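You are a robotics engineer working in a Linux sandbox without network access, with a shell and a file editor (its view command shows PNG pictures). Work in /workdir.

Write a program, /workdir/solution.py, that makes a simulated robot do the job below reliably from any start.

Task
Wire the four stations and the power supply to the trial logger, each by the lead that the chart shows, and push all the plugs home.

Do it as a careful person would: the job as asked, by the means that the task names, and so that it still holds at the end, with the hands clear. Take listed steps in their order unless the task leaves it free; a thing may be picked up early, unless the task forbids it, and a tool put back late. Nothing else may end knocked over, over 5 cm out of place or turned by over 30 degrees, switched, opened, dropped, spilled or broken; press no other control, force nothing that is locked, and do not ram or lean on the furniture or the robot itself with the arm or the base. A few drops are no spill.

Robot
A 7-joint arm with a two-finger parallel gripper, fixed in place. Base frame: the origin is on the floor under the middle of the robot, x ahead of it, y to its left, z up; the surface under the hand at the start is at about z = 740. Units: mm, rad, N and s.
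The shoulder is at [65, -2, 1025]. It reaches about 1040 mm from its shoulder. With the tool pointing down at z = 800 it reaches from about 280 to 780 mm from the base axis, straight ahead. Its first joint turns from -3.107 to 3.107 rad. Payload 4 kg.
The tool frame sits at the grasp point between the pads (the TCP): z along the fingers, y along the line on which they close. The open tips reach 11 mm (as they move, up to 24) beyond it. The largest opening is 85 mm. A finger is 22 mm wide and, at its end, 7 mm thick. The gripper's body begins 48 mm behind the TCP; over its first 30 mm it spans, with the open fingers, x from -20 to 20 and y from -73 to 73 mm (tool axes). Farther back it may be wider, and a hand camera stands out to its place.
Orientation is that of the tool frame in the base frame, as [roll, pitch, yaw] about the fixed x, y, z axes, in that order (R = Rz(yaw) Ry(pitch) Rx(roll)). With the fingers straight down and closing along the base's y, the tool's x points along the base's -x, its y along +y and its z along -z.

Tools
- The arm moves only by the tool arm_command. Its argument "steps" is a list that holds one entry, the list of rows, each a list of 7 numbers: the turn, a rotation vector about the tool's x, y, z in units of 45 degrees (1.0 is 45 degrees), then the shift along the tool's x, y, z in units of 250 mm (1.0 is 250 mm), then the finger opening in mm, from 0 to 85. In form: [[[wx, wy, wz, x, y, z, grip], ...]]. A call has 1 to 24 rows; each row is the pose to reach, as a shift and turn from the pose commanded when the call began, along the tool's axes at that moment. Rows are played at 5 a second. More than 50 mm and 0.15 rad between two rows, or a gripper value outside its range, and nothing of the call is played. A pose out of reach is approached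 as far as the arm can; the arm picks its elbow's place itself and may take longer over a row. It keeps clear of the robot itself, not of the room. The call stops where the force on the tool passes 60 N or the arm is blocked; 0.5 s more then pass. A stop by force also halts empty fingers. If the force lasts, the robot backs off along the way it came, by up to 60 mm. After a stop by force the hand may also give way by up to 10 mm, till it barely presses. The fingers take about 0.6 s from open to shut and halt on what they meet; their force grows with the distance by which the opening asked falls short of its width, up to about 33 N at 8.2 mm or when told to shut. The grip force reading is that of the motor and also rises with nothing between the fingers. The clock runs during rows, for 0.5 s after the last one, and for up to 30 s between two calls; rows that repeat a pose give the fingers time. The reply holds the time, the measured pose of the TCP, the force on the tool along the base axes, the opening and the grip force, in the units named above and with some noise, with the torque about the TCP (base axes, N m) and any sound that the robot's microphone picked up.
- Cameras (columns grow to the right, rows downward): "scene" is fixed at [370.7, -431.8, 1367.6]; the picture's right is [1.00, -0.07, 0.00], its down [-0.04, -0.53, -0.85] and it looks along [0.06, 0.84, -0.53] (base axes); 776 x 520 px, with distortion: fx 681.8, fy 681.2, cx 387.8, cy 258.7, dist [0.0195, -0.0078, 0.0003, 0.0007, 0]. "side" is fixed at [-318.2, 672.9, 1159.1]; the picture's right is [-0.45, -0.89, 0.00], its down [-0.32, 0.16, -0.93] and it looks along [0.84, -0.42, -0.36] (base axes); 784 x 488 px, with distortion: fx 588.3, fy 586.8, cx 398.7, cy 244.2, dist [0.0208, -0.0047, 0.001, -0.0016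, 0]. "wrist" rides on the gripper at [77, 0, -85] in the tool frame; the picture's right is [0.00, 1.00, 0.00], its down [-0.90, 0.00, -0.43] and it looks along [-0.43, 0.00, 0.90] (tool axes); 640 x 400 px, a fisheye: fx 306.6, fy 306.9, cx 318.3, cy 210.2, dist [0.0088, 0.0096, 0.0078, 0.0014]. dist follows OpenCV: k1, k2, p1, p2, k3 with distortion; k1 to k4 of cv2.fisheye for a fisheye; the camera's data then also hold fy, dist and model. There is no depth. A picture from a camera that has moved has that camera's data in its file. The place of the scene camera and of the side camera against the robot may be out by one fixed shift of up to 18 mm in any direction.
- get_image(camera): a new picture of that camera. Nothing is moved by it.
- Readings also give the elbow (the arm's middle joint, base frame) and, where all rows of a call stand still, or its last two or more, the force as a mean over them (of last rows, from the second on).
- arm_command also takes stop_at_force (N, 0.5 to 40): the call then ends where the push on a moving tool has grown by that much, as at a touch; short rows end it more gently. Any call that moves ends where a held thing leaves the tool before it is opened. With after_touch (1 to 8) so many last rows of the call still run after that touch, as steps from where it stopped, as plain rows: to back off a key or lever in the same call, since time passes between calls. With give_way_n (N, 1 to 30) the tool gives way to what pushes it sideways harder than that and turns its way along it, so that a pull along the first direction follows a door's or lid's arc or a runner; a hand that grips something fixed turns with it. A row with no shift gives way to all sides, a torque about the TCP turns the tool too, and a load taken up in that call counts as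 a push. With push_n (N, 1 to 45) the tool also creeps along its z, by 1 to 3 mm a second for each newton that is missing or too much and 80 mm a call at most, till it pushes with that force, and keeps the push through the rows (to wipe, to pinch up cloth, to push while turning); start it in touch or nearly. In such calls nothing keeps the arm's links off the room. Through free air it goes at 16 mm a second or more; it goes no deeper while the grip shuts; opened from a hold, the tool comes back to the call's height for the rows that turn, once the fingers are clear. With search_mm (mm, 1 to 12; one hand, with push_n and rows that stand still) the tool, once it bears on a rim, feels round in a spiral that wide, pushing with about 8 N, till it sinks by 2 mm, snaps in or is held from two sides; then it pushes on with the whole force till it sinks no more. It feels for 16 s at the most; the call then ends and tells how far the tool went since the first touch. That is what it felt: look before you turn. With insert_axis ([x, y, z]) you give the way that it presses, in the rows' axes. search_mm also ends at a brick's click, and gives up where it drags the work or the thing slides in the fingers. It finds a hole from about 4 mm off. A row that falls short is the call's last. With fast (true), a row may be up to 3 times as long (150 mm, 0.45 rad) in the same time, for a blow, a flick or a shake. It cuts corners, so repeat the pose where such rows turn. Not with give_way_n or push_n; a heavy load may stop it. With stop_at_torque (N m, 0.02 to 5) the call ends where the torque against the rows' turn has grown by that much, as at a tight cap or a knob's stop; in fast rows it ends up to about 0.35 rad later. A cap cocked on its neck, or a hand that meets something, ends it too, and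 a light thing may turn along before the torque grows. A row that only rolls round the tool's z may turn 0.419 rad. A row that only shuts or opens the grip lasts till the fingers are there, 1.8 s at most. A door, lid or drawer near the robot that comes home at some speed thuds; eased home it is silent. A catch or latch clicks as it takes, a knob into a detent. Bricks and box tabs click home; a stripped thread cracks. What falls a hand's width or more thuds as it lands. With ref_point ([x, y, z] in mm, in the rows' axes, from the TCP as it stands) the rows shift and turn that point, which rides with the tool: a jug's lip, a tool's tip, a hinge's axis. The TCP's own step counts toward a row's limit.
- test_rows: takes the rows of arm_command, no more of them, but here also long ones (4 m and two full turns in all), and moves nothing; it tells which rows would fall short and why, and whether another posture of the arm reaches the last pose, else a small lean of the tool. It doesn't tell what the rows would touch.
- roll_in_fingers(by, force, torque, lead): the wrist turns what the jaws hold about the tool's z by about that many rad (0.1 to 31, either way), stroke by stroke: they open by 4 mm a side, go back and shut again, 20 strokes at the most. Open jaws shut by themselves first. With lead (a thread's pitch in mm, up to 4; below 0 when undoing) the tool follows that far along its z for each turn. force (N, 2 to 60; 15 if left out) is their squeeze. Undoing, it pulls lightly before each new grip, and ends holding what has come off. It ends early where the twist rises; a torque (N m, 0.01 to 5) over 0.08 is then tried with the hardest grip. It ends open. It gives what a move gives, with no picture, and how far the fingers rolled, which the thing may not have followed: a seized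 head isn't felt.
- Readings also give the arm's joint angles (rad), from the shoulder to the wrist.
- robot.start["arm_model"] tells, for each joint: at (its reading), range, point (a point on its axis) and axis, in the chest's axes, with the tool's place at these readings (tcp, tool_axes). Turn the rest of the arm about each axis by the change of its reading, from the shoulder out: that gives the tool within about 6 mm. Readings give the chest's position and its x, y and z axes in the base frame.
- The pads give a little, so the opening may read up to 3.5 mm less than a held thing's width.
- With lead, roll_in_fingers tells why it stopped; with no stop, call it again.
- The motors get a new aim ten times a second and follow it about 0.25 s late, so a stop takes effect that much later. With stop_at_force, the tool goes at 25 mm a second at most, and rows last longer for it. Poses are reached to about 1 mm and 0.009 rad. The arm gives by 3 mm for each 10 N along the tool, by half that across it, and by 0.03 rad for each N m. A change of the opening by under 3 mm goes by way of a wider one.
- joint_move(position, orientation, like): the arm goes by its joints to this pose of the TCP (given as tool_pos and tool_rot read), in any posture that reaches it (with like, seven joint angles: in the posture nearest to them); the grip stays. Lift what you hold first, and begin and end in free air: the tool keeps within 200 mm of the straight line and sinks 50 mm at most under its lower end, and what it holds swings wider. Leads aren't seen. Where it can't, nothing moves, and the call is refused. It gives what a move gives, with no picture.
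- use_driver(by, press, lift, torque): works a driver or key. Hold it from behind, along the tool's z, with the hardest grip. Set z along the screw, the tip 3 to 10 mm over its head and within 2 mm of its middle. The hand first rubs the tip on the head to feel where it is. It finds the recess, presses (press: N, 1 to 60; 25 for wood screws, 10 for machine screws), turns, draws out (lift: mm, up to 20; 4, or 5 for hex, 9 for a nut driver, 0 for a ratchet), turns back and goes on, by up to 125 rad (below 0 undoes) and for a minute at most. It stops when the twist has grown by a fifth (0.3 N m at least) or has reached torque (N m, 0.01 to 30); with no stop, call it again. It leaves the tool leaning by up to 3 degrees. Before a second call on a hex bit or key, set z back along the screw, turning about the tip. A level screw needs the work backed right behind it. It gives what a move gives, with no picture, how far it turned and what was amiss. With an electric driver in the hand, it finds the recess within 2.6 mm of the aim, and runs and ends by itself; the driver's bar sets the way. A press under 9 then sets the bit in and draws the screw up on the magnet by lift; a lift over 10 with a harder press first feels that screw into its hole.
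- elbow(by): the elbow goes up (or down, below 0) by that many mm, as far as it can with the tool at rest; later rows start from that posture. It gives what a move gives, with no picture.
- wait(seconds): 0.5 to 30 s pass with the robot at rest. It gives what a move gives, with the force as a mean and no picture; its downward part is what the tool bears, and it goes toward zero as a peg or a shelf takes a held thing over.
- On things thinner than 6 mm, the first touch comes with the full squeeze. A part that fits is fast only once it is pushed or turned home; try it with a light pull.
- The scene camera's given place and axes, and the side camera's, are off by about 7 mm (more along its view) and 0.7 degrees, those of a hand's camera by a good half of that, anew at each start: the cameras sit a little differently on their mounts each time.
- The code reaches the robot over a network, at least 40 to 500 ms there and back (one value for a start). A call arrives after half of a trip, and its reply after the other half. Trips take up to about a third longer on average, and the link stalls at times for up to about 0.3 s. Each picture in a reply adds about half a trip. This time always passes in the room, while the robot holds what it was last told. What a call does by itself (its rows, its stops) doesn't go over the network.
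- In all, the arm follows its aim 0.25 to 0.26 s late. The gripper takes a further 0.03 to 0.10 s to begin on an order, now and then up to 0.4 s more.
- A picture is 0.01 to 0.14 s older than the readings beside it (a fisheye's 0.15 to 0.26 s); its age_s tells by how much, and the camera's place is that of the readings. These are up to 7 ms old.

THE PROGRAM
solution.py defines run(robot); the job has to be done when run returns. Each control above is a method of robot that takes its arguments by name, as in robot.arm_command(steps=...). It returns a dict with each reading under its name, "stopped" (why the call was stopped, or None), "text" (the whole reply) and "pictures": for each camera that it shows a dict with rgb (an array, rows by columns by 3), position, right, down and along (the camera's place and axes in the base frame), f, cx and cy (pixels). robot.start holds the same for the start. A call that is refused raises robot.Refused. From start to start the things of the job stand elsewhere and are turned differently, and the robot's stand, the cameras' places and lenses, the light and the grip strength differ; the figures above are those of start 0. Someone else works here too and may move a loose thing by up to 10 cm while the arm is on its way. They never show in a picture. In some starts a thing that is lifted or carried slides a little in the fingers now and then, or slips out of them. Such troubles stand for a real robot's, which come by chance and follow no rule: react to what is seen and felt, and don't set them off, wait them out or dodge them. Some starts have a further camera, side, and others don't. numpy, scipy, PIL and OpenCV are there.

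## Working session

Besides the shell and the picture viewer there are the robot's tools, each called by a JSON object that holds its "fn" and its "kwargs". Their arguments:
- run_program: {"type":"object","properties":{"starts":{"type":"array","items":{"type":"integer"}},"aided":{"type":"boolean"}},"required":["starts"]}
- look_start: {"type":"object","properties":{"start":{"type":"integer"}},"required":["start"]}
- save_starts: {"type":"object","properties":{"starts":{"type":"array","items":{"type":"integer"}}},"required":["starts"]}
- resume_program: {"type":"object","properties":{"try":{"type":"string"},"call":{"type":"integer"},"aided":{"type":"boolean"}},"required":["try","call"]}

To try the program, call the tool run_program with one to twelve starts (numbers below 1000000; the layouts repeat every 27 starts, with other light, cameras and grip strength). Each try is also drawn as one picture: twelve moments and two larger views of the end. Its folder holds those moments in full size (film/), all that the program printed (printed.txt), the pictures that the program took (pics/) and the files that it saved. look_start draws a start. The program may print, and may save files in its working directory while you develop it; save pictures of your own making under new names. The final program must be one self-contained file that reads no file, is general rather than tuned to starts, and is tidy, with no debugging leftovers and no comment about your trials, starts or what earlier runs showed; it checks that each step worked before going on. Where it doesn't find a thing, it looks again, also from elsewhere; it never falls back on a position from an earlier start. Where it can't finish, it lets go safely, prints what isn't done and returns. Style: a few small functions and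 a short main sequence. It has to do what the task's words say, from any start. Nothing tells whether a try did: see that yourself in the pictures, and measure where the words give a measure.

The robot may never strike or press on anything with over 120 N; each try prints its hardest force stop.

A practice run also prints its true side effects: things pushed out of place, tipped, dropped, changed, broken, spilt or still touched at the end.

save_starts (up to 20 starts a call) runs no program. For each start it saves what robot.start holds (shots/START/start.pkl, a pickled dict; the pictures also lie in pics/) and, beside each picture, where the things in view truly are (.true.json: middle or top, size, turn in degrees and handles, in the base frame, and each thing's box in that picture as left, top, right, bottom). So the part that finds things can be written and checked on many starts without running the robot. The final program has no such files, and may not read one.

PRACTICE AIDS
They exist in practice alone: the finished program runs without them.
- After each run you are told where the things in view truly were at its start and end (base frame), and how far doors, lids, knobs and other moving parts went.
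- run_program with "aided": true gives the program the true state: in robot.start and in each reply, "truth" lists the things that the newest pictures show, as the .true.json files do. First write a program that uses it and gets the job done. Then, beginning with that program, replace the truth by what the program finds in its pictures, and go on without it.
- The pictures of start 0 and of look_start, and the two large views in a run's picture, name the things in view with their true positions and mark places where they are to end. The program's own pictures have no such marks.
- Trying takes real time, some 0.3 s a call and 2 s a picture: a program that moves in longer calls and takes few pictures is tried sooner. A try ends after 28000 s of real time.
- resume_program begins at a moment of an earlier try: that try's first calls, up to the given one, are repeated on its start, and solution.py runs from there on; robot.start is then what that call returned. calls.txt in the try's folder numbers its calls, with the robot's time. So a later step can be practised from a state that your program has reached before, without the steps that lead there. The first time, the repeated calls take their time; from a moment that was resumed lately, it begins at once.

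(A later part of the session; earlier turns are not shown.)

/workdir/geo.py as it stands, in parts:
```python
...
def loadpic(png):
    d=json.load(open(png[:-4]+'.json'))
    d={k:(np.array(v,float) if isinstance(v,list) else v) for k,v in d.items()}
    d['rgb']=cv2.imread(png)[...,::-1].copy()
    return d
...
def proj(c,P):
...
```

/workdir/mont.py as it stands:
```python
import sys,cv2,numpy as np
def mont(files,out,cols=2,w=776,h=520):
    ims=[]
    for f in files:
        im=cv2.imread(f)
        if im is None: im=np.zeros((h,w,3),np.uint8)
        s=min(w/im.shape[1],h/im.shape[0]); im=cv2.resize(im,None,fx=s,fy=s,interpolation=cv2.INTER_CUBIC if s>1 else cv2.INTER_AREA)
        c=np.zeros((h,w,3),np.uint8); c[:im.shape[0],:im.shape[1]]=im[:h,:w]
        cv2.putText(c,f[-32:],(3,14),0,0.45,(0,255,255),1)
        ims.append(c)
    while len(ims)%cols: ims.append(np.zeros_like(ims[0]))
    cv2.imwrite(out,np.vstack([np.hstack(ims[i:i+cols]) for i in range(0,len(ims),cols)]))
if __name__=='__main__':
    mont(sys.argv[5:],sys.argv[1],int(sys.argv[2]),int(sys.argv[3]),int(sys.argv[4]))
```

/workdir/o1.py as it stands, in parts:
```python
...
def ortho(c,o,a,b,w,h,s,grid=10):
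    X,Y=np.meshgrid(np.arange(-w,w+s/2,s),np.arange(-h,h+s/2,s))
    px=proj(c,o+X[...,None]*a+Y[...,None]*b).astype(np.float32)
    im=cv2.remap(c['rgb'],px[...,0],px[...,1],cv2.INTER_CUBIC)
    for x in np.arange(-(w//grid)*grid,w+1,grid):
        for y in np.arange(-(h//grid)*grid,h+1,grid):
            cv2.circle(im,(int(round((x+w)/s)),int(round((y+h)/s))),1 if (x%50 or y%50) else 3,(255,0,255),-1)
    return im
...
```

{"fn": "run_program", "kwargs": {"starts": [0], "aided": true}}

```text
start 0: the program ran to its end; ended at 173 s after 135 calls; force stops 1, the hardest at 67 N; side effects: none; picture: runs/005_start0/film.png
truly, at the start (base frame, mm): red lead middle [260.0, 497.0, 742.0]; red plug middle [349.0, 365.0, 747.0], turned -139.0 degrees; red plug middle [376.0, 389.0, 747.0], turned -139.0 degrees; yellow lead middle [234.0, 637.0, 742.0]; yellow plug middle [310.0, 498.0, 747.0], turned -145.0 degrees; yellow plug middle [340.0, 519.0, 747.0], turned -145.0 degrees; green lead middle [186.0, 429.0, 742.0]; green plug middle [297.0, 315.0, 747.0], turned -129.0 degrees; green plug middle [320.0, 343.0, 747.0], turned -129.0 degrees; blue lead middle [474.0, 123.0, 742.0]; blue plug middle [362.0, 221.0, 746.0], turned 42.0 degrees; blue plug middle [389.0, 245.0, 746.0], turned 41.0 degrees; white lead middle [677.0, 163.0, 742.0]; white plug middle [558.0, 240.0, 747.0], turned 64.0 degrees; white plug middle [573.0, 272.0, 747.0], turned 64.0 degrees
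truly, at the end (base frame, mm): red lead middle [184.0, 577.0, 749.0]; red plug middle [273.0, 634.0, 780.0], turned -45.0 degrees; red plug middle [312.0, 450.0, 747.0], turned -135.0 degrees; yellow lead middle [234.0, 637.0, 742.0]; yellow plug middle [310.0, 498.0, 747.0], turned -145.0 degrees; yellow plug middle [340.0, 519.0, 747.0], turned -145.0 degrees; green lead middle [186.0, 429.0, 742.0]; green plug middle [297.0, 315.0, 747.0], turned -129.0 degrees; green plug middle [320.0, 343.0, 747.0], turned -129.0 degrees; blue lead middle [512.0, 183.0, 760.0]; blue plug middle [694.0, 199.0, 781.0], turned -46.0 degrees; blue plug middle [463.0, 335.0, 780.0], turned -45.0 degrees; white lead middle [677.0, 163.0, 742.0]; white plug middle [558.0, 240.0, 747.0], turned 64.0 degrees; white plug middle [573.0, 272.0, 747.0], turned 64.0 degrees; wiring chart middle [705.0, 558.0, 873.0], turned -52.0 degrees
.9 ] F [0.14 0.57 0.8 ] T [ 0.01  0.02 -0.06] gap 17.0 32.7 q [-1.8 -1.5 -1.5 -0.2] ['stops so far1, the hardest at 67 N', "stopped in row 6the force on the tool changed by as much as was asked; the commanded pose now lies on the row's line, as far along as the tool got"] stops so far: 1, the hardest at 67 N stopped in row 6: the force on the tool changed by as much as was asked; the commanded pose now lies on the row's line, as far along as the tool got
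rel search     t163 unz [300.8   45.68  23.1 ] F [-0.95 -8.53  0.63] T [-0.03 -0.03 -0.03] gap 16.8 32.5 q [-1.8 -1.5 -1.6 -0.2] ['the tool went since the first touch[5.5, 8.6, 0.0]', 'heardsnap', 'stops so far1, the hardest at 67 N', 'stopped in row 3it sank and bears again, or is held from two sides; the commanded pose is now the measured one'] stops so far: 1, the hardest at 67 N stopped in row 3: it sank and bears again, or is held from two sides; the commanded pose is now the measured one
wait           t164 unz [300.8   45.68  23.2 ] F [ 0.74 -1.7  -0.22] T [ 0.04 -0.02  0.  ] gap 16.8 32.5 q [-1.8 -1.5 -1.6 -0.2] ['stops so far1, the hardest at 67 N'] stops so far: 1, the hardest at 67 N
rel back       t165 unz [300.73  45.47  23.  ] F [ 1.82  5.8  -1.66] T [ 0.14 -0.04 -0.02] gap 16.8 32.4 q [-1.8 -1.5 -1.6 -0.2] ['stops so far1, the hardest at 67 N'] stops so far: 1, the hardest at 67 N
rel open       t167 unz [300.73  45.47  23.  ] F [-0.04 -0.03  0.07] T [-0.01 -0.    0.  ] gap 30.1 0.0 q [-1.8 -1.5 -1.6 -0.2] ['stops so far1, the hardest at 67 N'] stops so far: 1, the hardest at 67 N
go up          t168 unz [301.02  31.61  73.9 ] F [ 0.   -0.71 -0.6 ] T [-0.01 -0.    0.03] gap 30.1 0.1 q [-1.8 -1.5 -1.6 -0.2] ['stops so far1, the hardest at 67 N'] stops so far: 1, the hardest at 67 N
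wait           t169 unz [300.38  32.53  73.8 ] F [-0.01  0.21 -0.13] T [0.04 0.01 0.  ] gap 30.1 0.1 q [-1.8 -1.5 -1.6 -0.2] ['stops so far1, the hardest at 67 N'] stops so far: 1, the hardest at 67 N
go             t172 unz [  1.13 -99.28 200.3 ] F [0.71 0.57 0.4 ] T [-0.02 -0.02 -0.01] gap 30.1 0.0 q [-1.8 -2.1 -1.7 -1. ] ['stops so far1, the hardest at 67 N'] stops so far: 1, the hardest at 67 N
wait           t173 unz [  0.99 -99.28 199.4 ] F [-0.1  -0.2  -0.16] T [ 0.02 -0.01 -0.01] gap 30.1 0.1 q [-1.8 -2.1 -1.7 -0.9] ['stops so far1, the hardest at 67 N'] stops so far: 1, the hardest at 67 N
  truth blue [300.67  51.55   1.  ] 44.0 87 [774.0, 788.0]
  truth blue [ 41.15 -15.62   0.  ] 45.0 90 [774.0, 786.0]
```

```bash
cd /workdir; R=$(ls -d runs/* | tail -1); echo $R; grep -v '^wait' $R/printed.txt | sed 's/  */ /g; s/\[ /[/g; s/ \[\] */ /' | cut -c1-420
```

```text
runs/005_start0
joint_move t6 unz [-0.21 -100.2 229.8 ] F [0.07 0.35 -0.3 ] T [0.01 0.02 0.02] gap 85.4 0.1 q [-1.8 1.1 1.8 2.2] 
 truth red [-70.65 -74.82 -33. ] -49.0 90 [740.0, 754.0]
 truth red [-68.52 -38.76 -33. ] -49.0 90 [740.0, 754.0]
go over t10 unz [-75.17 -37.83 76.2 ] F [-0.07 0.49 -0.2 ] T [0. -0.07 0.03] gap 32.3 0.1 q [-1.1 1.1 1.5 0.5] 
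go t11 unz [-75.66 -38.75 16. ] F [0.42 -0.42 -0.1 ] T [0.03 0. -0.03] gap 32.3 0.1 q [-1.1 1.2 1.4 0.4] 
go t13 unz [-75.45 -36.84 11.4 ] F [5.59 -15.34 44.1 ] T [1.94 0.42 -0.01] gap 31.7 0.0 q [-1.1 1.2 1.3 0.4] 
go t14 unz [-76.23 -35.21 11.8 ] F [0.07 -1.06 2.8 ] T [0.11 0.04 -0.01] gap 31.1 0.0 q [-1.1 1.2 1.3 0.3] ['stops so far1, the hardest at 67 N', 'stopped in row 1the force on the tool passed its limit at 67 N (the readings are from after the stop); the commanded pose is now the measured one'] stops so far: 1, the hardest at 67 N stopped in row 1: the force on the tool passed its limit at 67 N (the readings are from 
rel shut t16 unz [-76.09 -35.21 10.6 ] F [0.23 0.01 0.53] T [0.01 -0.01 0.02] gap 0.0 24.7 q [-1.1 1.2 1.3 0.4] ['stops so far1, the hardest at 67 N'] stops so far: 1, the hardest at 67 N
rel lift t17 unz [-75.94 -35.36 61.5 ] F [0.28 -0.57 0.2 ] T [0.02 0.04 0.04] gap 0.0 25.0 q [-1.1 1.1 1.4 0.4] ['stops so far1, the hardest at 67 N'] stops so far: 1, the hardest at 67 N
go carry t22 unz [-79.9 -84. 62.7] F [0. -0.28 -0.2 ] T [-0.02 0.02 0. ] gap 0.0 25.0 q [-1.4 1.4 1.2 1.8] ['stops so far1, the hardest at 67 N'] stops so far: 1, the hardest at 67 N
go t23 unz [-79.48 -58.83 43.1 ] F [-0.21 0.49 0.9 ] T [-0.01 -0.01 0. ] gap 0.0 24.6 q [-1.4 1.5 1.2 1.8] ['stops so far1, the hardest at 67 N'] stops so far: 1, the hardest at 67 N
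go t24 unz [-79.55 -59.19 43.2 ] F [-0.42 0.57 0.1 ] T [0.01 0.02 -0.03] gap 0.0 24.9 q [-1.4 1.5 1.2 1.8] ['stops so far1, the hardest at 67 N'] stops so far: 1, the hardest at 67 N
 home [-80. -23.28 43.25]
rel in t26 unz [-79.83 -56.07 43. ] F [0.02 0.08 -0.09] T [0.03 -0.03 0.02] gap 0.0 25.6 q [-1.4 1.5 1.2 1.8] ['stops so far1, the hardest at 67 N'] stops so far: 1, the hardest at 67 N
rel in t27 unz [-80.4 -52.96 43.3 ] F [0.38 0.37 -0.15] T [0.01 0.02 0. ] gap 0.0 24.9 q [-1.4 1.5 1.2 1.8] ['stops so far1, the hardest at 67 N'] stops so far: 1, the hardest at 67 N
rel in t28 unz [-80.26 -49.99 43.1 ] F [0.15 0.13 0.02] T [-0.04 0.04 0.01] gap 0.0 24.8 q [-1.4 1.5 1.2 1.8] ['stops so far1, the hardest at 67 N'] stops so far: 1, the hardest at 67 N
rel in t30 unz [-79.9 -47.23 43.4 ] F [0.04 0.45 -0.14] T [-0.04 0.03 -0.02] gap 0.0 24.7 q [-1.4 1.5 1.2 1.8] ['stops so far1, the hardest at 67 N'] stops so far: 1, the hardest at 67 N
rel in t31 unz [-80.26 -44.62 43.6 ] F [-0.37 0.04 -0.05] T [-0. -0.01 0.05] gap 0.0 25.3 q [-1.4 1.5 1.2 1.8] ['stops so far1, the hardest at 67 N'] stops so far: 1, the hardest at 67 N
rel in t32 unz [-80.68 -41.51 43.3 ] F [-0.19 0.57 0.3 ] T [0. 0.03 -0.03] gap 0.0 24.9 q [-1.4 1.5 1.2 1.8] ['stops so far1, the hardest at 67 N'] stops so far: 1, the hardest at 67 N
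rel in t33 unz [-80.33 -38.75 43.3 ] F [0.08 -0.06 0.14] T [0.03 -0.03 0. ] gap 0.0 25.1 q [-1.4 1.5 1.2 1.8] ['stops so far1, the hardest at 67 N'] stops so far: 1, the hardest at 67 N
rel in t34 unz [-80.82 -35.43 43.6 ] F [-0.12 0.04 -0.19] T [-0.02 -0.02 0.01] gap 0.0 25.2 q [-1.4 1.5 1.2 1.9] ['stops so far1, the hardest at 67 N'] stops so far: 1, the hardest at 67 N
rel in t36 unz [-80.75 -32.53 43.6 ] F [-0.25 0.54 -0.12] T [0.01 0.04 -0.04] gap 0.0 25.0 q [-1.4 1.5 1.2 1.9] ['stops so far1, the hardest at 67 N'] stops so far: 1, the hardest at 67 N
rel in t37 unz [-81.18 -29.27 43.6 ] F [0.21 0.48 0.17] T [0.02 -0.02 -0.02] gap 0.0 24.9 q [-1.4 1.5 1.2 1.9] ['stops so far1, the hardest at 67 N'] stops so far: 1, the hardest at 67 N
rel in t38 unz [-79.97 -26.23 43.7 ] F [0.07 0.03 -0.06] T [0.01 -0.01 -0.02] gap 0.0 25.6 q [-1.4 1.4 1.2 1.9] ['stops so far1, the hardest at 67 N'] stops so far: 1, the hardest at 67 N
rel in t39 unz [-80.19 -22.77 43. ] F [0.01 -0.06 -0.07] T [-0. -0.03 0. ] gap 0.0 25.1 q [-1.4 1.4 1.2 1.9] ['stops so far1, the hardest at 67 N'] stops so far: 1, the hardest at 67 N
rel in t40 unz [-80.4 -19.87 44. ] F [0.13 0.16 -0.02] T [0. 0.01 0.01] gap 0.0 24.7 q [-1.4 1.5 1.2 1.9] ['stops so far1, the hardest at 67 N'] stops so far: 1, the hardest at 67 N
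rel in t42 unz [-79.97 -17.32 43.9 ] F [-0.23 -0.41 0.19] T [0.01 0. 0. ] gap 0.0 25.0 q [-1.4 1.4 1.2 1.9] ['stops so far1, the hardest at 67 N'] stops so far: 1, the hardest at 67 N
rel back t43 unz [-80.26 -20.86 43.7 ] F [0.08 0.03 0.04] T [0.03 0. 0. ] gap 0.0 24.7 q [-1.4 1.5 1.2 1.9] ['stops so far1, the hardest at 67 N'] stops so far: 1, the hardest at 67 N
rel open t44 unz [-80.26 -20.86 43.8 ] F [-0.01 -0.02 -0.05] T [0.01 0.04 0.01] gap 29.9 0.1 q [-1.4 1.5 1.2 1.9] ['stops so far1, the hardest at 67 N'] stops so far: 1, the hardest at 67 N
go up t45 unz [-79.48 -31.11 94.5 ] F [-0.49 0.49 -0.5 ] T [-0.03 -0. 0.02] gap 29.9 0.1 q [-1.5 1.3 1.3 1.9] ['stops so far1, the hardest at 67 N'] stops so far: 1, the hardest at 67 N
go t48 unz [-0.78 -99.49 200.1 ] F [-0.57 0.28 0.5 ] T [-0.04 0.04 0.02] gap 29.9 0.1 q [-1.6 1. 1.6 2.3] ['stops so far1, the hardest at 67 N'] stops so far: 1, the hardest at 67 N
 truth red [-70.65 -74.82 -33. ] -49.0 90 [740.0, 754.0]
 truth red [-68.52 -38.76 -33. ] -49.0 90 [740.0, 754.0]
go over t52 unz [-77.43 -76.16 76.1 ] F [0.14 -0.85 0.4 ] T [0.01 0.05 0. ] gap 32.2 0.1 q [-1. 1. 1.3 0.5] ['stops so far1, the hardest at 67 N'] stops so far: 1, the hardest at 67 N
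go t54 unz [-78.98 -74.6 17.1 ] F [-0.71 -0.28 0.3 ] T [0.03 -0.03 -0.01] gap 32.2 0.0 q [-0.9 1. 1.2 0.4] ['stops so far1, the hardest at 67 N'] stops so far: 1, the hardest at 67 N
go t56 unz [-76.93 -73.82 -13.3 ] F [0.28 -0.71 0.1 ] T [-0. -0.03 0.02] gap 32.2 0.2 q [-0.9 1.1 1.2 0.4] ['stops so far1, the hardest at 67 N'] stops so far: 1, the hardest at 67 N
go t57 unz [-78.14 -74.74 -13.2 ] F [0.21 -0.35 -0.4 ] T [-0.03 -0. 0.05] gap 32.2 0.0 q [-0.9 1.1 1.2 0.4] ['stops so far1, the hardest at 67 N'] stops so far: 1, the hardest at 67 N
rel shut t58 unz [-78.14 -74.74 -13.1 ] F [-0.12 -0.08 0.03] T [-0.04 0.01 -0.03] gap 14.1 33.0 q [-0.9 1.1 1.2 0.4] ['stops so far1, the hardest at 67 N'] stops so far: 1, the hardest at 67 N
rel lift t60 unz [-78.28 -74.32 38. ] F [-0.57 0.99 -0.5 ] T [0.01 0.01 -0.02] gap 14.1 32.6 q [-1. 1. 1.3 0.4] ['stops so far1, the hardest at 67 N'] stops so far: 1, the hardest at 67 N
go carry t64 unz [-304.2 -15.13 37.6 ] F [0.07 -0.35 0. ] T [-0.01 -0.03 0.02] gap 14.1 33.2 q [-1.2 1.3 1.2 1.7] ['stops so far1, the hardest at 67 N'] stops so far: 1, the hardest at 67 N
go t65 unz [-301.65 8.06 17.1 ] F [-0. 0.57 0. ] T [-0.01 -0. 0.02] gap 14.1 32.5 q [-1.1 1.4 1.2 1.8] ['stops so far1, the hardest at 67 N'] stops so far: 1, the hardest at 67 N
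go t66 unz [-303.42 8.27 19.1 ] F [0.07 -0.49 0.1 ] T [0.01 -0.01 -0.01] gap 14.1 32.6 q [-1.1 1.4 1.2 1.8] ['stops so far1, the hardest at 67 N'] stops so far: 1, the hardest at 67 N
 home [-303. 44.59 17.92]
rel touch t69 unz [-304.13 16.19 18.7 ] F [0.07 -0.35 -0.3 ] T [0.08 -0.01 0.03] gap 14.1 32.8 q [-1.2 1.4 1.2 1.8] ['stops so far1, the hardest at 67 N', "stopped in row 7the force on the tool changed by as much as was asked; the commanded pose now lies on the row's line, as far along as the tool got"] stops so far: 1, the hardest at 67 N stopped in row 7: the force on the tool changed by as much as was asked; the c
rel search t77 unz [-304.41 44.19 20.7 ] F [-0.1 -8.1 1.8] T [0.15 0.01 -0.04] gap 14.1 32.4 q [-1.2 1.3 1.2 1.9] ['the tool went since the first touch[8.2, 8.6, 1.0]', 'heardsnap', 'stops so far1, the hardest at 67 N', 'stopped in row 3it sank and bears again, or is held from two sides; the commanded pose is now the measured one'] stops so far: 1, the hardest at 67 N stopped in row 3: it sank and bears again, or is 
rel back t79 unz [-304.27 44.05 20.5 ] F [-2.34 8.82 -2.65] T [0.24 0.01 0.07] gap 14.1 32.9 q [-1.1 1.3 1.2 1.9] ['stops so far1, the hardest at 67 N'] stops so far: 1, the hardest at 67 N
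rel open t81 unz [-304.34 43.98 20.5 ] F [-0.18 -0.13 -0.33] T [-0. -0.01 -0.01] gap 30.0 0.1 q [-1.1 1.3 1.2 1.9] ['stops so far1, the hardest at 67 N'] stops so far: 1, the hardest at 67 N
go up t82 unz [-304.06 31.4 71.7 ] F [-0.35 -0.64 -0.1 ] T [-0.04 0.06 -0.01] gap 30.0 0.0 q [-1.2 1.3 1.3 1.9] ['stops so far1, the hardest at 67 N'] stops so far: 1, the hardest at 67 N
go t86 unz [0.35 -101.61 199.3 ] F [-0.71 0.28 -0.1 ] T [0.01 0.03 0.01] gap 30.0 0.0 q [-1.6 0.9 1.5 2.3] ['stops so far1, the hardest at 67 N'] stops so far: 1, the hardest at 67 N
 truth red [-304.62 50.95 0. ] 45.0 89 [773.0, 788.0]
 truth red [-156.94 -41.58 -33. ] -45.0 90 [740.0, 754.0]
joint_move t103 unz [-0.21 -99.91 230.1 ] F [-0. 0.28 1. ] T [-0.01 0.01 -0.01] gap 30.0 0.0 q [-1.8 -2.1 -1.8 -0.9] ['stops so far1, the hardest at 67 N'] stops so far: 1, the hardest at 67 N
 truth blue [49.85 -168.12 -34. ] 132.0 90 [740.0, 752.0]
 truth blue [51.97 -132.05 -34. ] 131.0 90 [740.0, 752.0]
go over t107 unz [58.69 -132.51 75.6 ] F [-1.06 -0.64 0.6 ] T [0.04 0.04 -0.03] gap 32.2 0.0 q [-1.9 -1.9 -1.7 0.6] ['stops so far1, the hardest at 67 N'] stops so far: 1, the hardest at 67 N
go t108 unz [59.61 -131.59 16.7 ] F [-0.07 0.64 0.1 ] T [0.01 -0.04 0. ] gap 32.2 0.1 q [-1.8 -1.8 -1.6 0.6] ['stops so far1, the hardest at 67 N'] stops so far: 1, the hardest at 67 N
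go t111 unz [59.47 -132.44 -10.1 ] F [-0.99 0.28 6.1 ] T [-0.14 0.03 0.03] gap 32.2 0.8 q [-1.8 -1.7 -1.6 0.6] ['stops so far1, the hardest at 67 N'] stops so far: 1, the hardest at 67 N
go t112 unz [59.68 -132.09 -10.4 ] F [-0.64 1.06 13.9 ] T [-0.39 0.04 -0.05] gap 32.2 0.4 q [-1.8 -1.7 -1.6 0.6] ['stops so far1, the hardest at 67 N'] stops so far: 1, the hardest at 67 N
rel shut t113 unz [60.18 -132.3 -13. ] F [-0.28 0.83 8.71] T [-0.06 -0. -0.01] gap 17.0 32.6 q [-1.8 -1.7 -1.6 0.6] ['stops so far1, the hardest at 67 N'] stops so far: 1, the hardest at 67 N
rel lift t114 unz [60.1 -133.22 34.5 ] F [0.14 -0. -0.2 ] T [0.01 0.01 -0.01] gap 17.0 33.2 q [-1.9 -1.8 -1.6 0.6] ['stops so far1, the hardest at 67 N'] stops so far: 1, the hardest at 67 N
go carry t119 unz [39.32 -62.51 40.9 ] F [-0.35 -0.35 -0.7 ] T [-0.06 -0.02 0. ] gap 17.0 32.8 q [-1.7 -1.5 -1.5 -1.1] ['stops so far1, the hardest at 67 N'] stops so far: 1, the hardest at 67 N
go t120 unz [39.46 -38.04 20.2 ] F [0.57 -0. 0.2 ] T [0.01 0.01 0.04] gap 17.0 32.3 q [-1.7 -1.5 -1.5 -1.1] ['stops so far1, the hardest at 67 N'] stops so far: 1, the hardest at 67 N
go t121 unz [41.65 -37.97 21.7 ] F [0.42 -0.42 -0.4 ] T [0.04 0.02 0.04] gap 17.0 33.0 q [-1.7 -1.5 -1.5 -1.1] ['stops so far1, the hardest at 67 N'] stops so far: 1, the hardest at 67 N
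 home [40. -23.35 20.94]
rel in t123 unz [40.87 -35.36 21.3 ] F [0.26 0.21 -0.41] T [0.03 0. 0.01] gap 17.0 32.4 q [-1.7 -1.5 -1.5 -1.1] ['stops so far1, the hardest at 67 N'] stops so far: 1, the hardest at 67 N
rel in t124 unz [41.08 -32.46 20.8 ] F [0.5 -0.08 -1.02] T [-0.04 0. 0.03] gap 17.0 32.3 q [-1.7 -1.5 -1.5 -1.1] ['stops so far1, the hardest at 67 N'] stops so far: 1, the hardest at 67 N
rel in t126 unz [41.15 -30.12 21. ] F [0.11 -3.43 0.54] T [-0.07 -0.01 -0.01] gap 17.0 33.0 q [-1.7 -1.5 -1.5 -1. ] ['stops so far1, the hardest at 67 N'] stops so far: 1, the hardest at 67 N
rel in t127 unz [41.01 -28.85 21.1 ] F [-0.23 -6.58 1.15] T [-0.06 0.01 0.02] gap 17.0 32.9 q [-1.7 -1.5 -1.5 -1. ] ['stops so far1, the hardest at 67 N'] stops so far: 1, the hardest at 67 N
rel in t128 unz [41.01 -27.58 21.4 ] F [0. -10.31 2.43] T [-0.14 0.01 0.01] gap 17.0 32.7 q [-1.7 -1.5 -1.5 -1. ] ['stops so far1, the hardest at 67 N'] stops so far: 1, the hardest at 67 N
rel in t129 unz [41.01 -23.48 21.1 ] F [-0.11 -8.34 1.71] T [-0.12 -0.05 0.01] gap 17.0 33.1 q [-1.7 -1.5 -1.5 -1. ] ['heardsnap', 'stops so far1, the hardest at 67 N'] stops so far: 1, the hardest at 67 N
rel in t130 unz [40.94 -22.98 21.3 ] F [0.14 -15.27 3.75] T [-0.2 -0.01 -0.03] gap 17.0 32.7 q [-1.7 -1.5 -1.5 -1. ] ['stops so far1, the hardest at 67 N'] stops so far: 1, the hardest at 67 N
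rel back t132 unz [40.87 -23.19 21.1 ] F [0.65 -5.33 0.87] T [-0.11 -0. -0.03] gap 17.0 33.4 q [-1.7 -1.5 -1.5 -1. ] ['stops so far1, the hardest at 67 N'] stops so far: 1, the hardest at 67 N
rel open t134 unz [40.94 -23.26 21.1 ] F [-0.15 -0.05 0.02] T [-0.01 -0. 0.02] gap 30.1 0.1 q [-1.7 -1.5 -1.5 -1. ] ['stops so far1, the hardest at 67 N'] stops so far: 1, the hardest at 67 N
go up t134 unz [41.08 -31.47 71.3 ] F [0.07 0.49 0.9 ] T [-0.05 0.02 -0.01] gap 30.1 0.2 q [-1.7 -1.6 -1.6 -1. ] ['stops so far1, the hardest at 67 N'] stops so far: 1, the hardest at 67 N
go t137 unz [-0.21 -99.77 199.9 ] F [-0.07 0.35 -0.2 ] T [-0.03 -0.01 -0.06] gap 30.1 0.0 q [-1.8 -2.1 -1.7 -0.9] ['stops so far1, the hardest at 67 N'] stops so far: 1, the hardest at 67 N
 truth blue [23.03 -169.33 -34. ] 107.0 90 [740.0, 752.0]
 truth blue [41.15 -15.62 0. ] 45.0 90 [774.0, 786.0]
go over t141 unz [30.48 -173.6 76.8 ] F [0.07 -0.07 -0.5 ] T [0. 0.01 0. ] gap 31.9 0.1 q [-2. -1.8 -1.6 -0. ] ['stops so far1, the hardest at 67 N'] stops so far: 1, the hardest at 67 N
go t142 unz [29.06 -172.46 16.6 ] F [-0.49 -0.49 -0.3 ] T [0.03 -0.03 0.01] gap 31.9 0.0 q [-1.9 -1.7 -1.6 -0. ] ['stops so far1, the hardest at 67 N'] stops so far: 1, the hardest at 67 N
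go t144 unz [29.27 -172.96 -14.1 ] F [0.07 -1.06 0.2 ] T [-0.01 -0.04 -0.02] gap 31.9 0.0 q [-1.8 -1.6 -1.6 -0. ] ['stops so far1, the hardest at 67 N'] stops so far: 1, the hardest at 67 N
go t145 unz [29.7 -172.25 -12.9 ] F [-0.21 0.35 -0.2 ] T [-0.02 0.02 -0.01] gap 31.9 0.0 q [-1.8 -1.6 -1.6 -0. ] ['stops so far1, the hardest at 67 N'] stops so far: 1, the hardest at 67 N
rel shut t147 unz [29.7 -172.25 -12.8 ] F [-0.11 -0.21 0.53] T [-0.05 0.02 0.02] gap 17.0 32.9 q [-1.8 -1.6 -1.6 -0. ] ['stops so far1, the hardest at 67 N'] stops so far: 1, the hardest at 67 N
rel lift t148 unz [29.84 -173.24 36.9 ] F [0.14 -0.57 0.9 ] T [-0.01 -0.02 -0.02] gap 17.0 33.1 q [-1.9 -1.7 -1.6 -0. ] ['stops so far1, the hardest at 67 N'] stops so far: 1, the hardest at 67 N
go carry t153 unz [302.5 5.37 42.1 ] F [-0.57 -0.57 -0.1 ] T [-0.01 0.01 -0.03] gap 17.0 32.8 q [-1.8 -1.5 -1.6 -0.3] ['stops so far1, the hardest at 67 N'] stops so far: 1, the hardest at 67 N
go t154 unz [301.58 30.19 22.9 ] F [0.21 0.07 0. ] T [0.01 -0.04 0.01] gap 17.0 32.7 q [-1.8 -1.5 -1.5 -0.2] ['stops so far1, the hardest at 67 N'] stops so far: 1, the hardest at 67 N
go t155 unz [302.15 29.35 23.2 ] F [0.14 -0.42 0.2 ] T [-0.02 0.01 -0.05] gap 17.0 33.0 q [-1.8 -1.5 -1.5 -0.2] ['stops so far1, the hardest at 67 N'] stops so far: 1, the hardest at 67 N
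 home [302. 44.66 23.17]
rel touch t158 unz [302.5 35.07 23.9 ] F [0.14 0.57 0.8 ] T [0.01 0.02 -0.06] gap 17.0 32.7 q [-1.8 -1.5 -1.5 -0.2] ['stops so far1, the hardest at 67 N', "stopped in row 6the force on the tool changed by as much as was asked; the commanded pose now lies on the row's line, as far along as the tool got"] stops so far: 1, the hardest at 67 N stopped in row 6: the force on the tool changed by as much as was asked; the c
rel search t163 unz [300.8 45.68 23.1 ] F [-0.95 -8.53 0.63] T [-0.03 -0.03 -0.03] gap 16.8 32.5 q [-1.8 -1.5 -1.6 -0.2] ['the tool went since the first touch[5.5, 8.6, 0.0]', 'heardsnap', 'stops so far1, the hardest at 67 N', 'stopped in row 3it sank and bears again, or is held from two sides; the commanded pose is now the measured one'] stops so far: 1, the hardest at 67 N stopped in row 3: it sank and bears again,
rel back t165 unz [300.73 45.47 23. ] F [1.82 5.8 -1.66] T [0.14 -0.04 -0.02] gap 16.8 32.4 q [-1.8 -1.5 -1.6 -0.2] ['stops so far1, the hardest at 67 N'] stops so far: 1, the hardest at 67 N
rel open t167 unz [300.73 45.47 23. ] F [-0.04 -0.03 0.07] T [-0.01 -0. 0. ] gap 30.1 0.0 q [-1.8 -1.5 -1.6 -0.2] ['stops so far1, the hardest at 67 N'] stops so far: 1, the hardest at 67 N
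go up t168 unz [301.02 31.61 73.9 ] F [0. -0.71 -0.6 ] T [-0.01 -0. 0.03] gap 30.1 0.1 q [-1.8 -1.5 -1.6 -0.2] ['stops so far1, the hardest at 67 N'] stops so far: 1, the hardest at 67 N
go t172 unz [1.13 -99.28 200.3 ] F [0.71 0.57 0.4 ] T [-0.02 -0.02 -0.01] gap 30.1 0.0 q [-1.8 -2.1 -1.7 -1. ] ['stops so far1, the hardest at 67 N'] stops so far: 1, the hardest at 67 N
 truth blue [300.67 51.55 1. ] 44.0 87 [774.0, 788.0]
 truth blue [41.15 -15.62 0. ] 45.0 90 [774.0, 786.0]
```

```bash
cd /workdir; cat > pk.py <<'E'
import sys,pickle,cv2,numpy as np
R=sys.argv[1]; cols=int(sys.argv[2]); s=float(sys.argv[3]); ims=[]
for k in sys.argv[4:]:
    im=pickle.load(open(f'{R}/{k}.pkl','rb'))['rgb'][...,::-1].copy(); im=cv2.resize(im,None,fx=s,fy=s,interpolation=cv2.INTER_CUBIC); cv2.putText(im,k,(3,14),0,.5,(0,255,255)); ims.append(im)
while len(ims)%cols: ims.append(ims[0]*0)
cv2.imwrite('view/a.png',np.vstack([np.hstack(ims[i:i+cols]) for i in range(0,len(ims),cols)]))
E
python3 pk.py runs/005_start0 3 1 r2_pre r2_shut r2_front r2_home r2_done o2 b1_front b1_home o4 b2_pre b2_front o5
```

```text
(no output)
```

View /workdir/view/a.png

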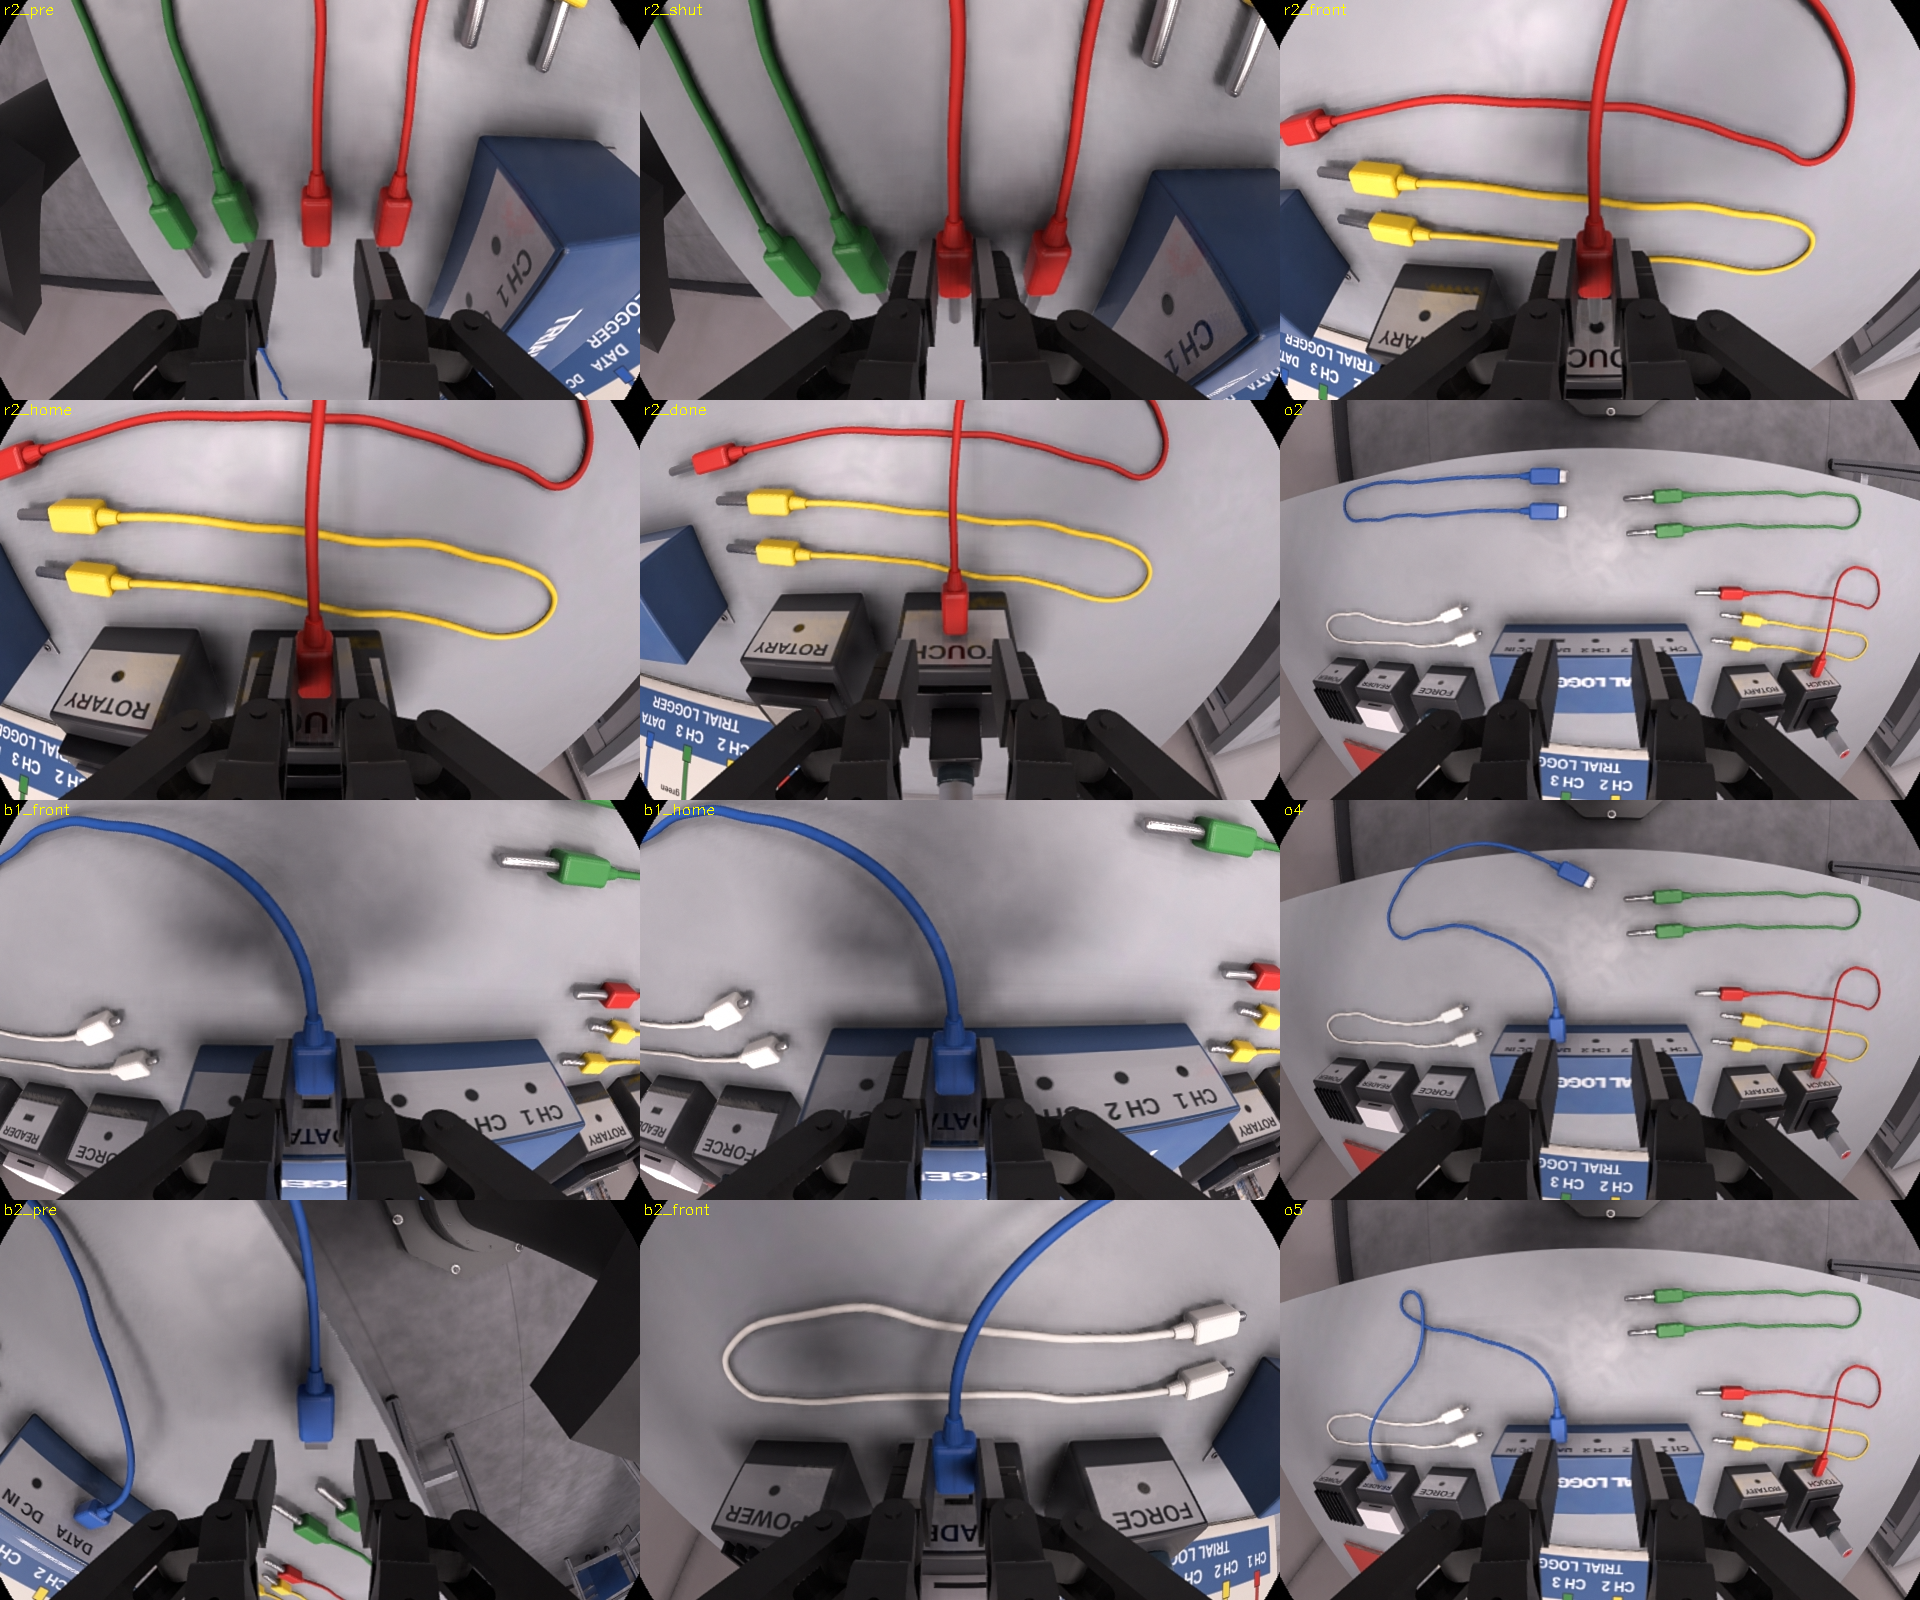

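{"fn": "save_starts", "kwargs": {"starts": [100,101,102,103,104,105,106,107,108,109,110,111,112,113,114,115,116,117,118,119]}}

```text
shots/100: start.pkl, pics/000_scene.true.json, pics/000_wrist.true.json, pics/000_side.true.json
shots/101: start.pkl, pics/000_scene.true.json, pics/000_wrist.true.json, pics/000_side.true.json
shots/102: start.pkl, pics/000_scene.true.json, pics/000_wrist.true.json, pics/000_side.true.json
shots/103: start.pkl, pics/000_scene.true.json, pics/000_wrist.true.json, pics/000_side.true.json
shots/104: start.pkl, pics/000_scene.true.json, pics/000_wrist.true.json, pics/000_side.true.json
shots/105: start.pkl, pics/000_scene.true.json, pics/000_wrist.true.json, pics/000_side.true.json
shots/106: start.pkl, pics/000_scene.true.json, pics/000_wrist.true.json, pics/000_side.true.json
shots/107: start.pkl, pics/000_scene.true.json, pics/000_wrist.true.json, pics/000_side.true.json
shots/108: start.pkl, pics/000_scene.true.json, pics/000_wrist.true.json, pics/000_side.true.json
shots/109: start.pkl, pics/000_scene.true.json, pics/000_wrist.true.json, pics/000_side.true.json
shots/110: start.pkl, pics/000_scene.true.json, pics/000_wrist.true.json, pics/000_side.true.json
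shots/111: start.pkl, pics/000_scene.true.json, pics/000_wrist.true.json, pics/000_side.true.json
shots/112: start.pkl, pics/000_scene.true.json, pics/000_wrist.true.json, pics/000_side.true.json
shots/113: start.pkl, pics/000_scene.true.json, pics/000_wrist.true.json, pics/000_side.true.json
shots/114: start.pkl, pics/000_scene.true.json, pics/000_wrist.true.json, pics/000_side.true.json
shots/115: start.pkl, pics/000_scene.true.json, pics/000_wrist.true.json, pics/000_side.true.json
shots/116: start.pkl, pics/000_scene.true.json, pics/000_wrist.true.json, pics/000_side.true.json
shots/117: start.pkl, pics/000_scene.true.json, pics/000_wrist.true.json, pics/000_side.true.json
shots/118: start.pkl, pics/000_scene.true.json, pics/000_wrist.true.json, pics/000_side.true.json
shots/119: start.pkl, pics/000_scene.true.json, pics/000_wrist.true.json, pics/000_side.true.json
```

{"fn": "save_starts", "kwargs": {"starts": [120,121,122,123,124,125,126,127,128,129,130,131,132,133,134,135,136,137,138,139]}}

```text
shots/120: start.pkl, pics/000_scene.true.json, pics/000_wrist.true.json, pics/000_side.true.json
shots/121: start.pkl, pics/000_scene.true.json, pics/000_wrist.true.json, pics/000_side.true.json
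shots/122: start.pkl, pics/000_scene.true.json, pics/000_wrist.true.json, pics/000_side.true.json
shots/123: start.pkl, pics/000_scene.true.json, pics/000_wrist.true.json, pics/000_side.true.json
shots/124: start.pkl, pics/000_scene.true.json, pics/000_wrist.true.json, pics/000_side.true.json
shots/125: start.pkl, pics/000_scene.true.json, pics/000_wrist.true.json, pics/000_side.true.json
shots/126: start.pkl, pics/000_scene.true.json, pics/000_wrist.true.json, pics/000_side.true.json
shots/127: start.pkl, pics/000_scene.true.json, pics/000_wrist.true.json, pics/000_side.true.json
shots/128: start.pkl, pics/000_scene.true.json, pics/000_wrist.true.json, pics/000_side.true.json
shots/129: start.pkl, pics/000_scene.true.json, pics/000_wrist.true.json, pics/000_side.true.json
shots/130: start.pkl, pics/000_scene.true.json, pics/000_wrist.true.json, pics/000_side.true.json
shots/131: start.pkl, pics/000_scene.true.json, pics/000_wrist.true.json, pics/000_side.true.json
shots/132: start.pkl, pics/000_scene.true.json, pics/000_wrist.true.json, pics/000_side.true.json
shots/133: start.pkl, pics/000_scene.true.json, pics/000_wrist.true.json, pics/000_side.true.json
shots/134: start.pkl, pics/000_scene.true.json, pics/000_wrist.true.json, pics/000_side.true.json
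shots/135: start.pkl, pics/000_scene.true.json, pics/000_wrist.true.json, pics/000_side.true.json
shots/136: start.pkl, pics/000_scene.true.json, pics/000_wrist.true.json, pics/000_side.true.json
shots/137: start.pkl, pics/000_scene.true.json, pics/000_wrist.true.json, pics/000_side.true.json
shots/138: start.pkl, pics/000_scene.true.json, pics/000_wrist.true.json, pics/000_side.true.json
shots/139: start.pkl, pics/000_scene.true.json, pics/000_wrist.true.json, pics/000_side.true.json
```

```bash
cd /workdir; cat > st.py <<'E'
from geo import *
import os
rows=[]
for i in sorted(map(int,os.listdir('shots'))):
    c=loadpic(f'shots/{i}/pics/000_wrist.png'); th=json.load(open(f'shots/{i}/pics/000_wrist.true.json'))['things']
    w=[t for t in th if t['name']=='white plug']
    if not w: print(i,'no white'); continue
    px=proj(c,np.array(w[0]['centre'],float)).astype(int); p=c['rgb'][max(0,px[1]-25):px[1]+25,max(0,px[0]-25):px[0]+25].reshape(-1,3)
    g=cv2.cvtColor(c['rgb'],cv2.COLOR_RGB2GRAY).astype(float); nz=np.median(abs(cv2.Laplacian(g,-1)))
    rows.append((i,np.median(p,0),np.percentile(p,98,axis=0),nz,c['f'],c['cx'],c['cy']))
rows.sort(key=lambda r:r[1].mean())
for r in rows[:5]+rows[-7:]: print(*r)
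print([ (r[0],r[3]) for r in sorted(rows,key=lambda r:-r[3])[:5]])
from mont import mont
mont([f'shots/{r[0]}/pics/000_wrist.png' for r in rows[:2]+rows[-3:]+sorted(rows,key=lambda r:-r[3])[:1]],'view/a.png',3,640,400)
s=pickle.load(open('shots/100/start.pkl','rb'));print(s['tool_pos']);s=pickle.load(open('shots/19/start.pkl','rb'));print(s['tool_pos'])
for i in (100,19,127): print([t['centre'] for t in json.load(open(f'shots/{i}/pics/000_scene.true.json'))['things'] if 'plug' in t['name']][:4])
E
python3 st.py
```

```text
102 [36. 37. 40.] [56.   57.02 62.02] 3.0 306.6 318.3 210.2
122 [42. 38. 38.] [109. 103. 101.] 3.0 306.6 318.3 210.2
21 [43. 39. 41.] [230.   215.02 215.02] 3.0 306.6 318.3 210.2
125 [45. 44. 45.] [154. 156. 164.] 3.0 306.6 318.3 210.2
132 [47. 45. 47.] [177. 177. 183.] 3.0 306.6 318.3 210.2
110 [202. 206. 226.] [255. 255. 255.] 3.0 306.6 318.3 210.2
1 [196. 207. 239.] [255. 255. 255.] 3.0 306.6 318.3 210.2
121 [211. 209. 222.] [255. 255. 255.] 3.0 306.6 318.3 210.2
127 [210. 218. 240.] [255. 255. 255.] 3.0 306.6 318.3 210.2
126 [215. 223. 239.] [255. 255. 255.] 3.0 306.6 318.3 210.2
14 [221. 230. 250.] [255. 255. 255.] 3.0 306.6 318.3 210.2
113 [230. 240. 254.] [255. 255. 255.] 3.0 306.6 318.3 210.2
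[(102, np.float64(3.0)), (122, np.float64(3.0)), (21, np.float64(3.0)), (125, np.float64(3.0)), (132, np.float64(3.0))]
[200.7, 413.5, 1016.1]
[453.2, 300.2, 1046.3]
[[370.0, 415.0, 747.0], [396.0, 440.0, 747.0], [462.0, 342.0, 747.0], [477.0, 375.0, 747.0]]
[[370.0, 415.0, 747.0], [396.0, 440.0, 747.0], [462.0, 342.0, 747.0], [477.0, 375.0, 747.0]]
[[370.0, 415.0, 747.0], [396.0, 440.0, 747.0], [462.0, 342.0, 747.0], [477.0, 375.0, 747.0]]
```

View /workdir/view/a.png

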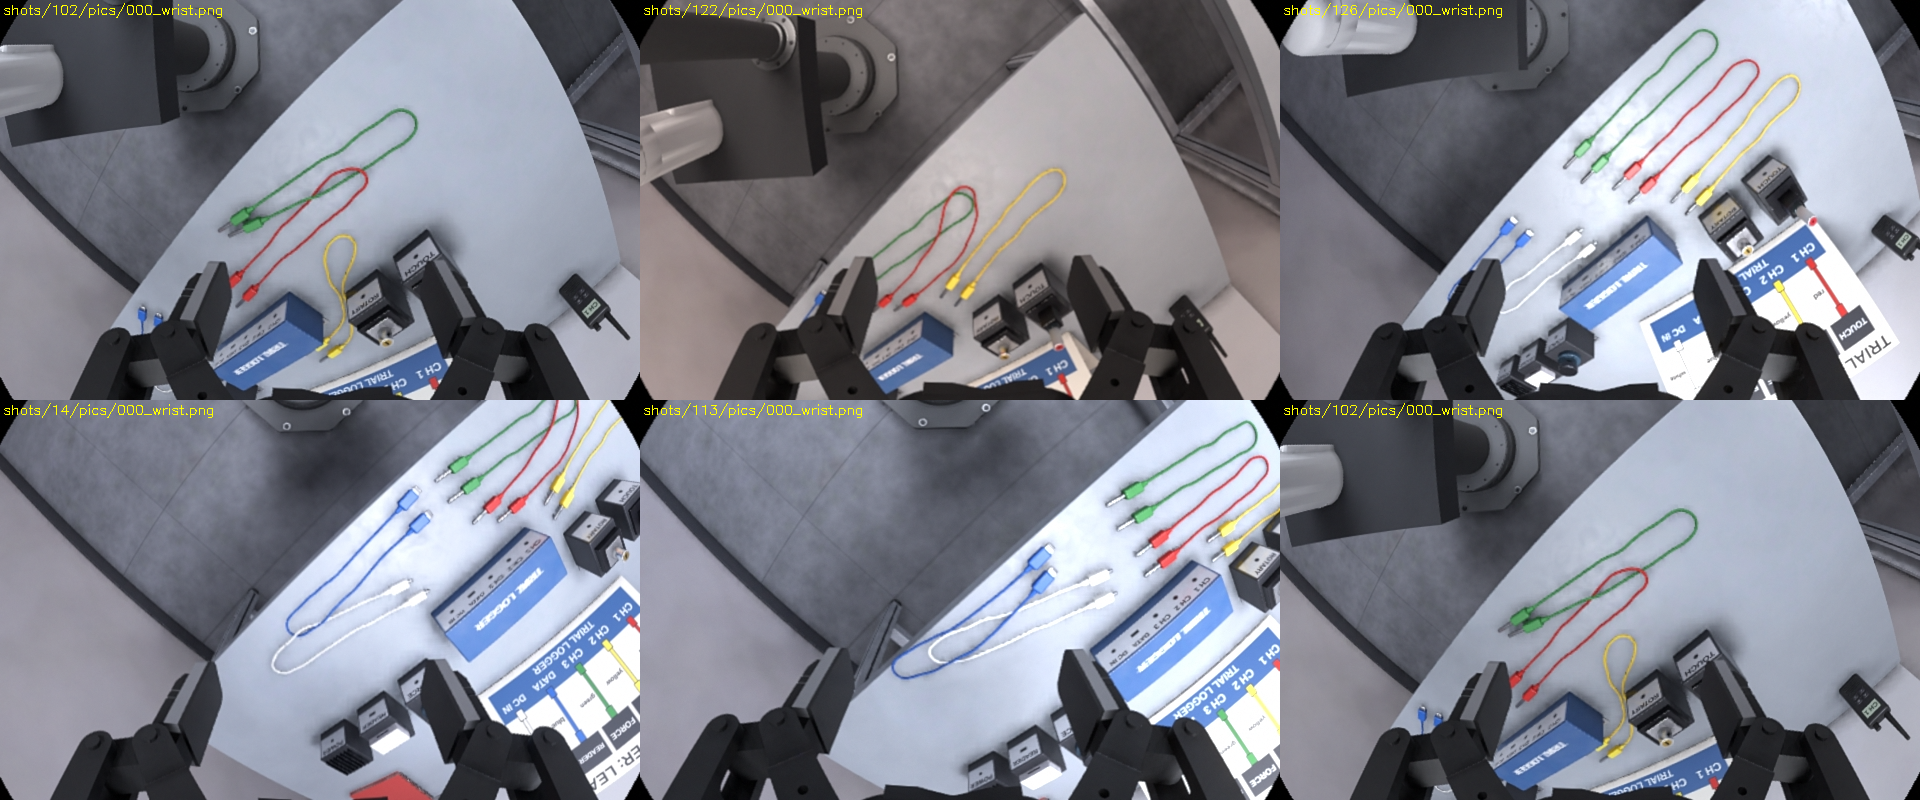

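```bash
cd /workdir; cat > o2.py <<'E'
from o1 import *
from scipy.spatial.transform import Rotation as Rot
def tv(c,p,R,ax):
    return ortho(c,p+R@[0,0,-100],R[:,ax],R[:,2],130,150,.4)
out=[]
for i,cam,ax in ((8,'scene',0),(12,'scene',0),(20,'scene',1)):
    s=pickle.load(open(f'shots/{i}/start.pkl','rb')); R=Rot.from_euler('xyz',s['tool_rot']).as_matrix()
    im=tv(s['pictures'][cam],np.array(s['tool_pos']),R,ax); out.append((255*(im/255.)**.55).astype(np.uint8))
cv2.imwrite('view/a.png',np.hstack(out)[...,::-1])
E
python3 o2.py
```

```text
(no output)
```

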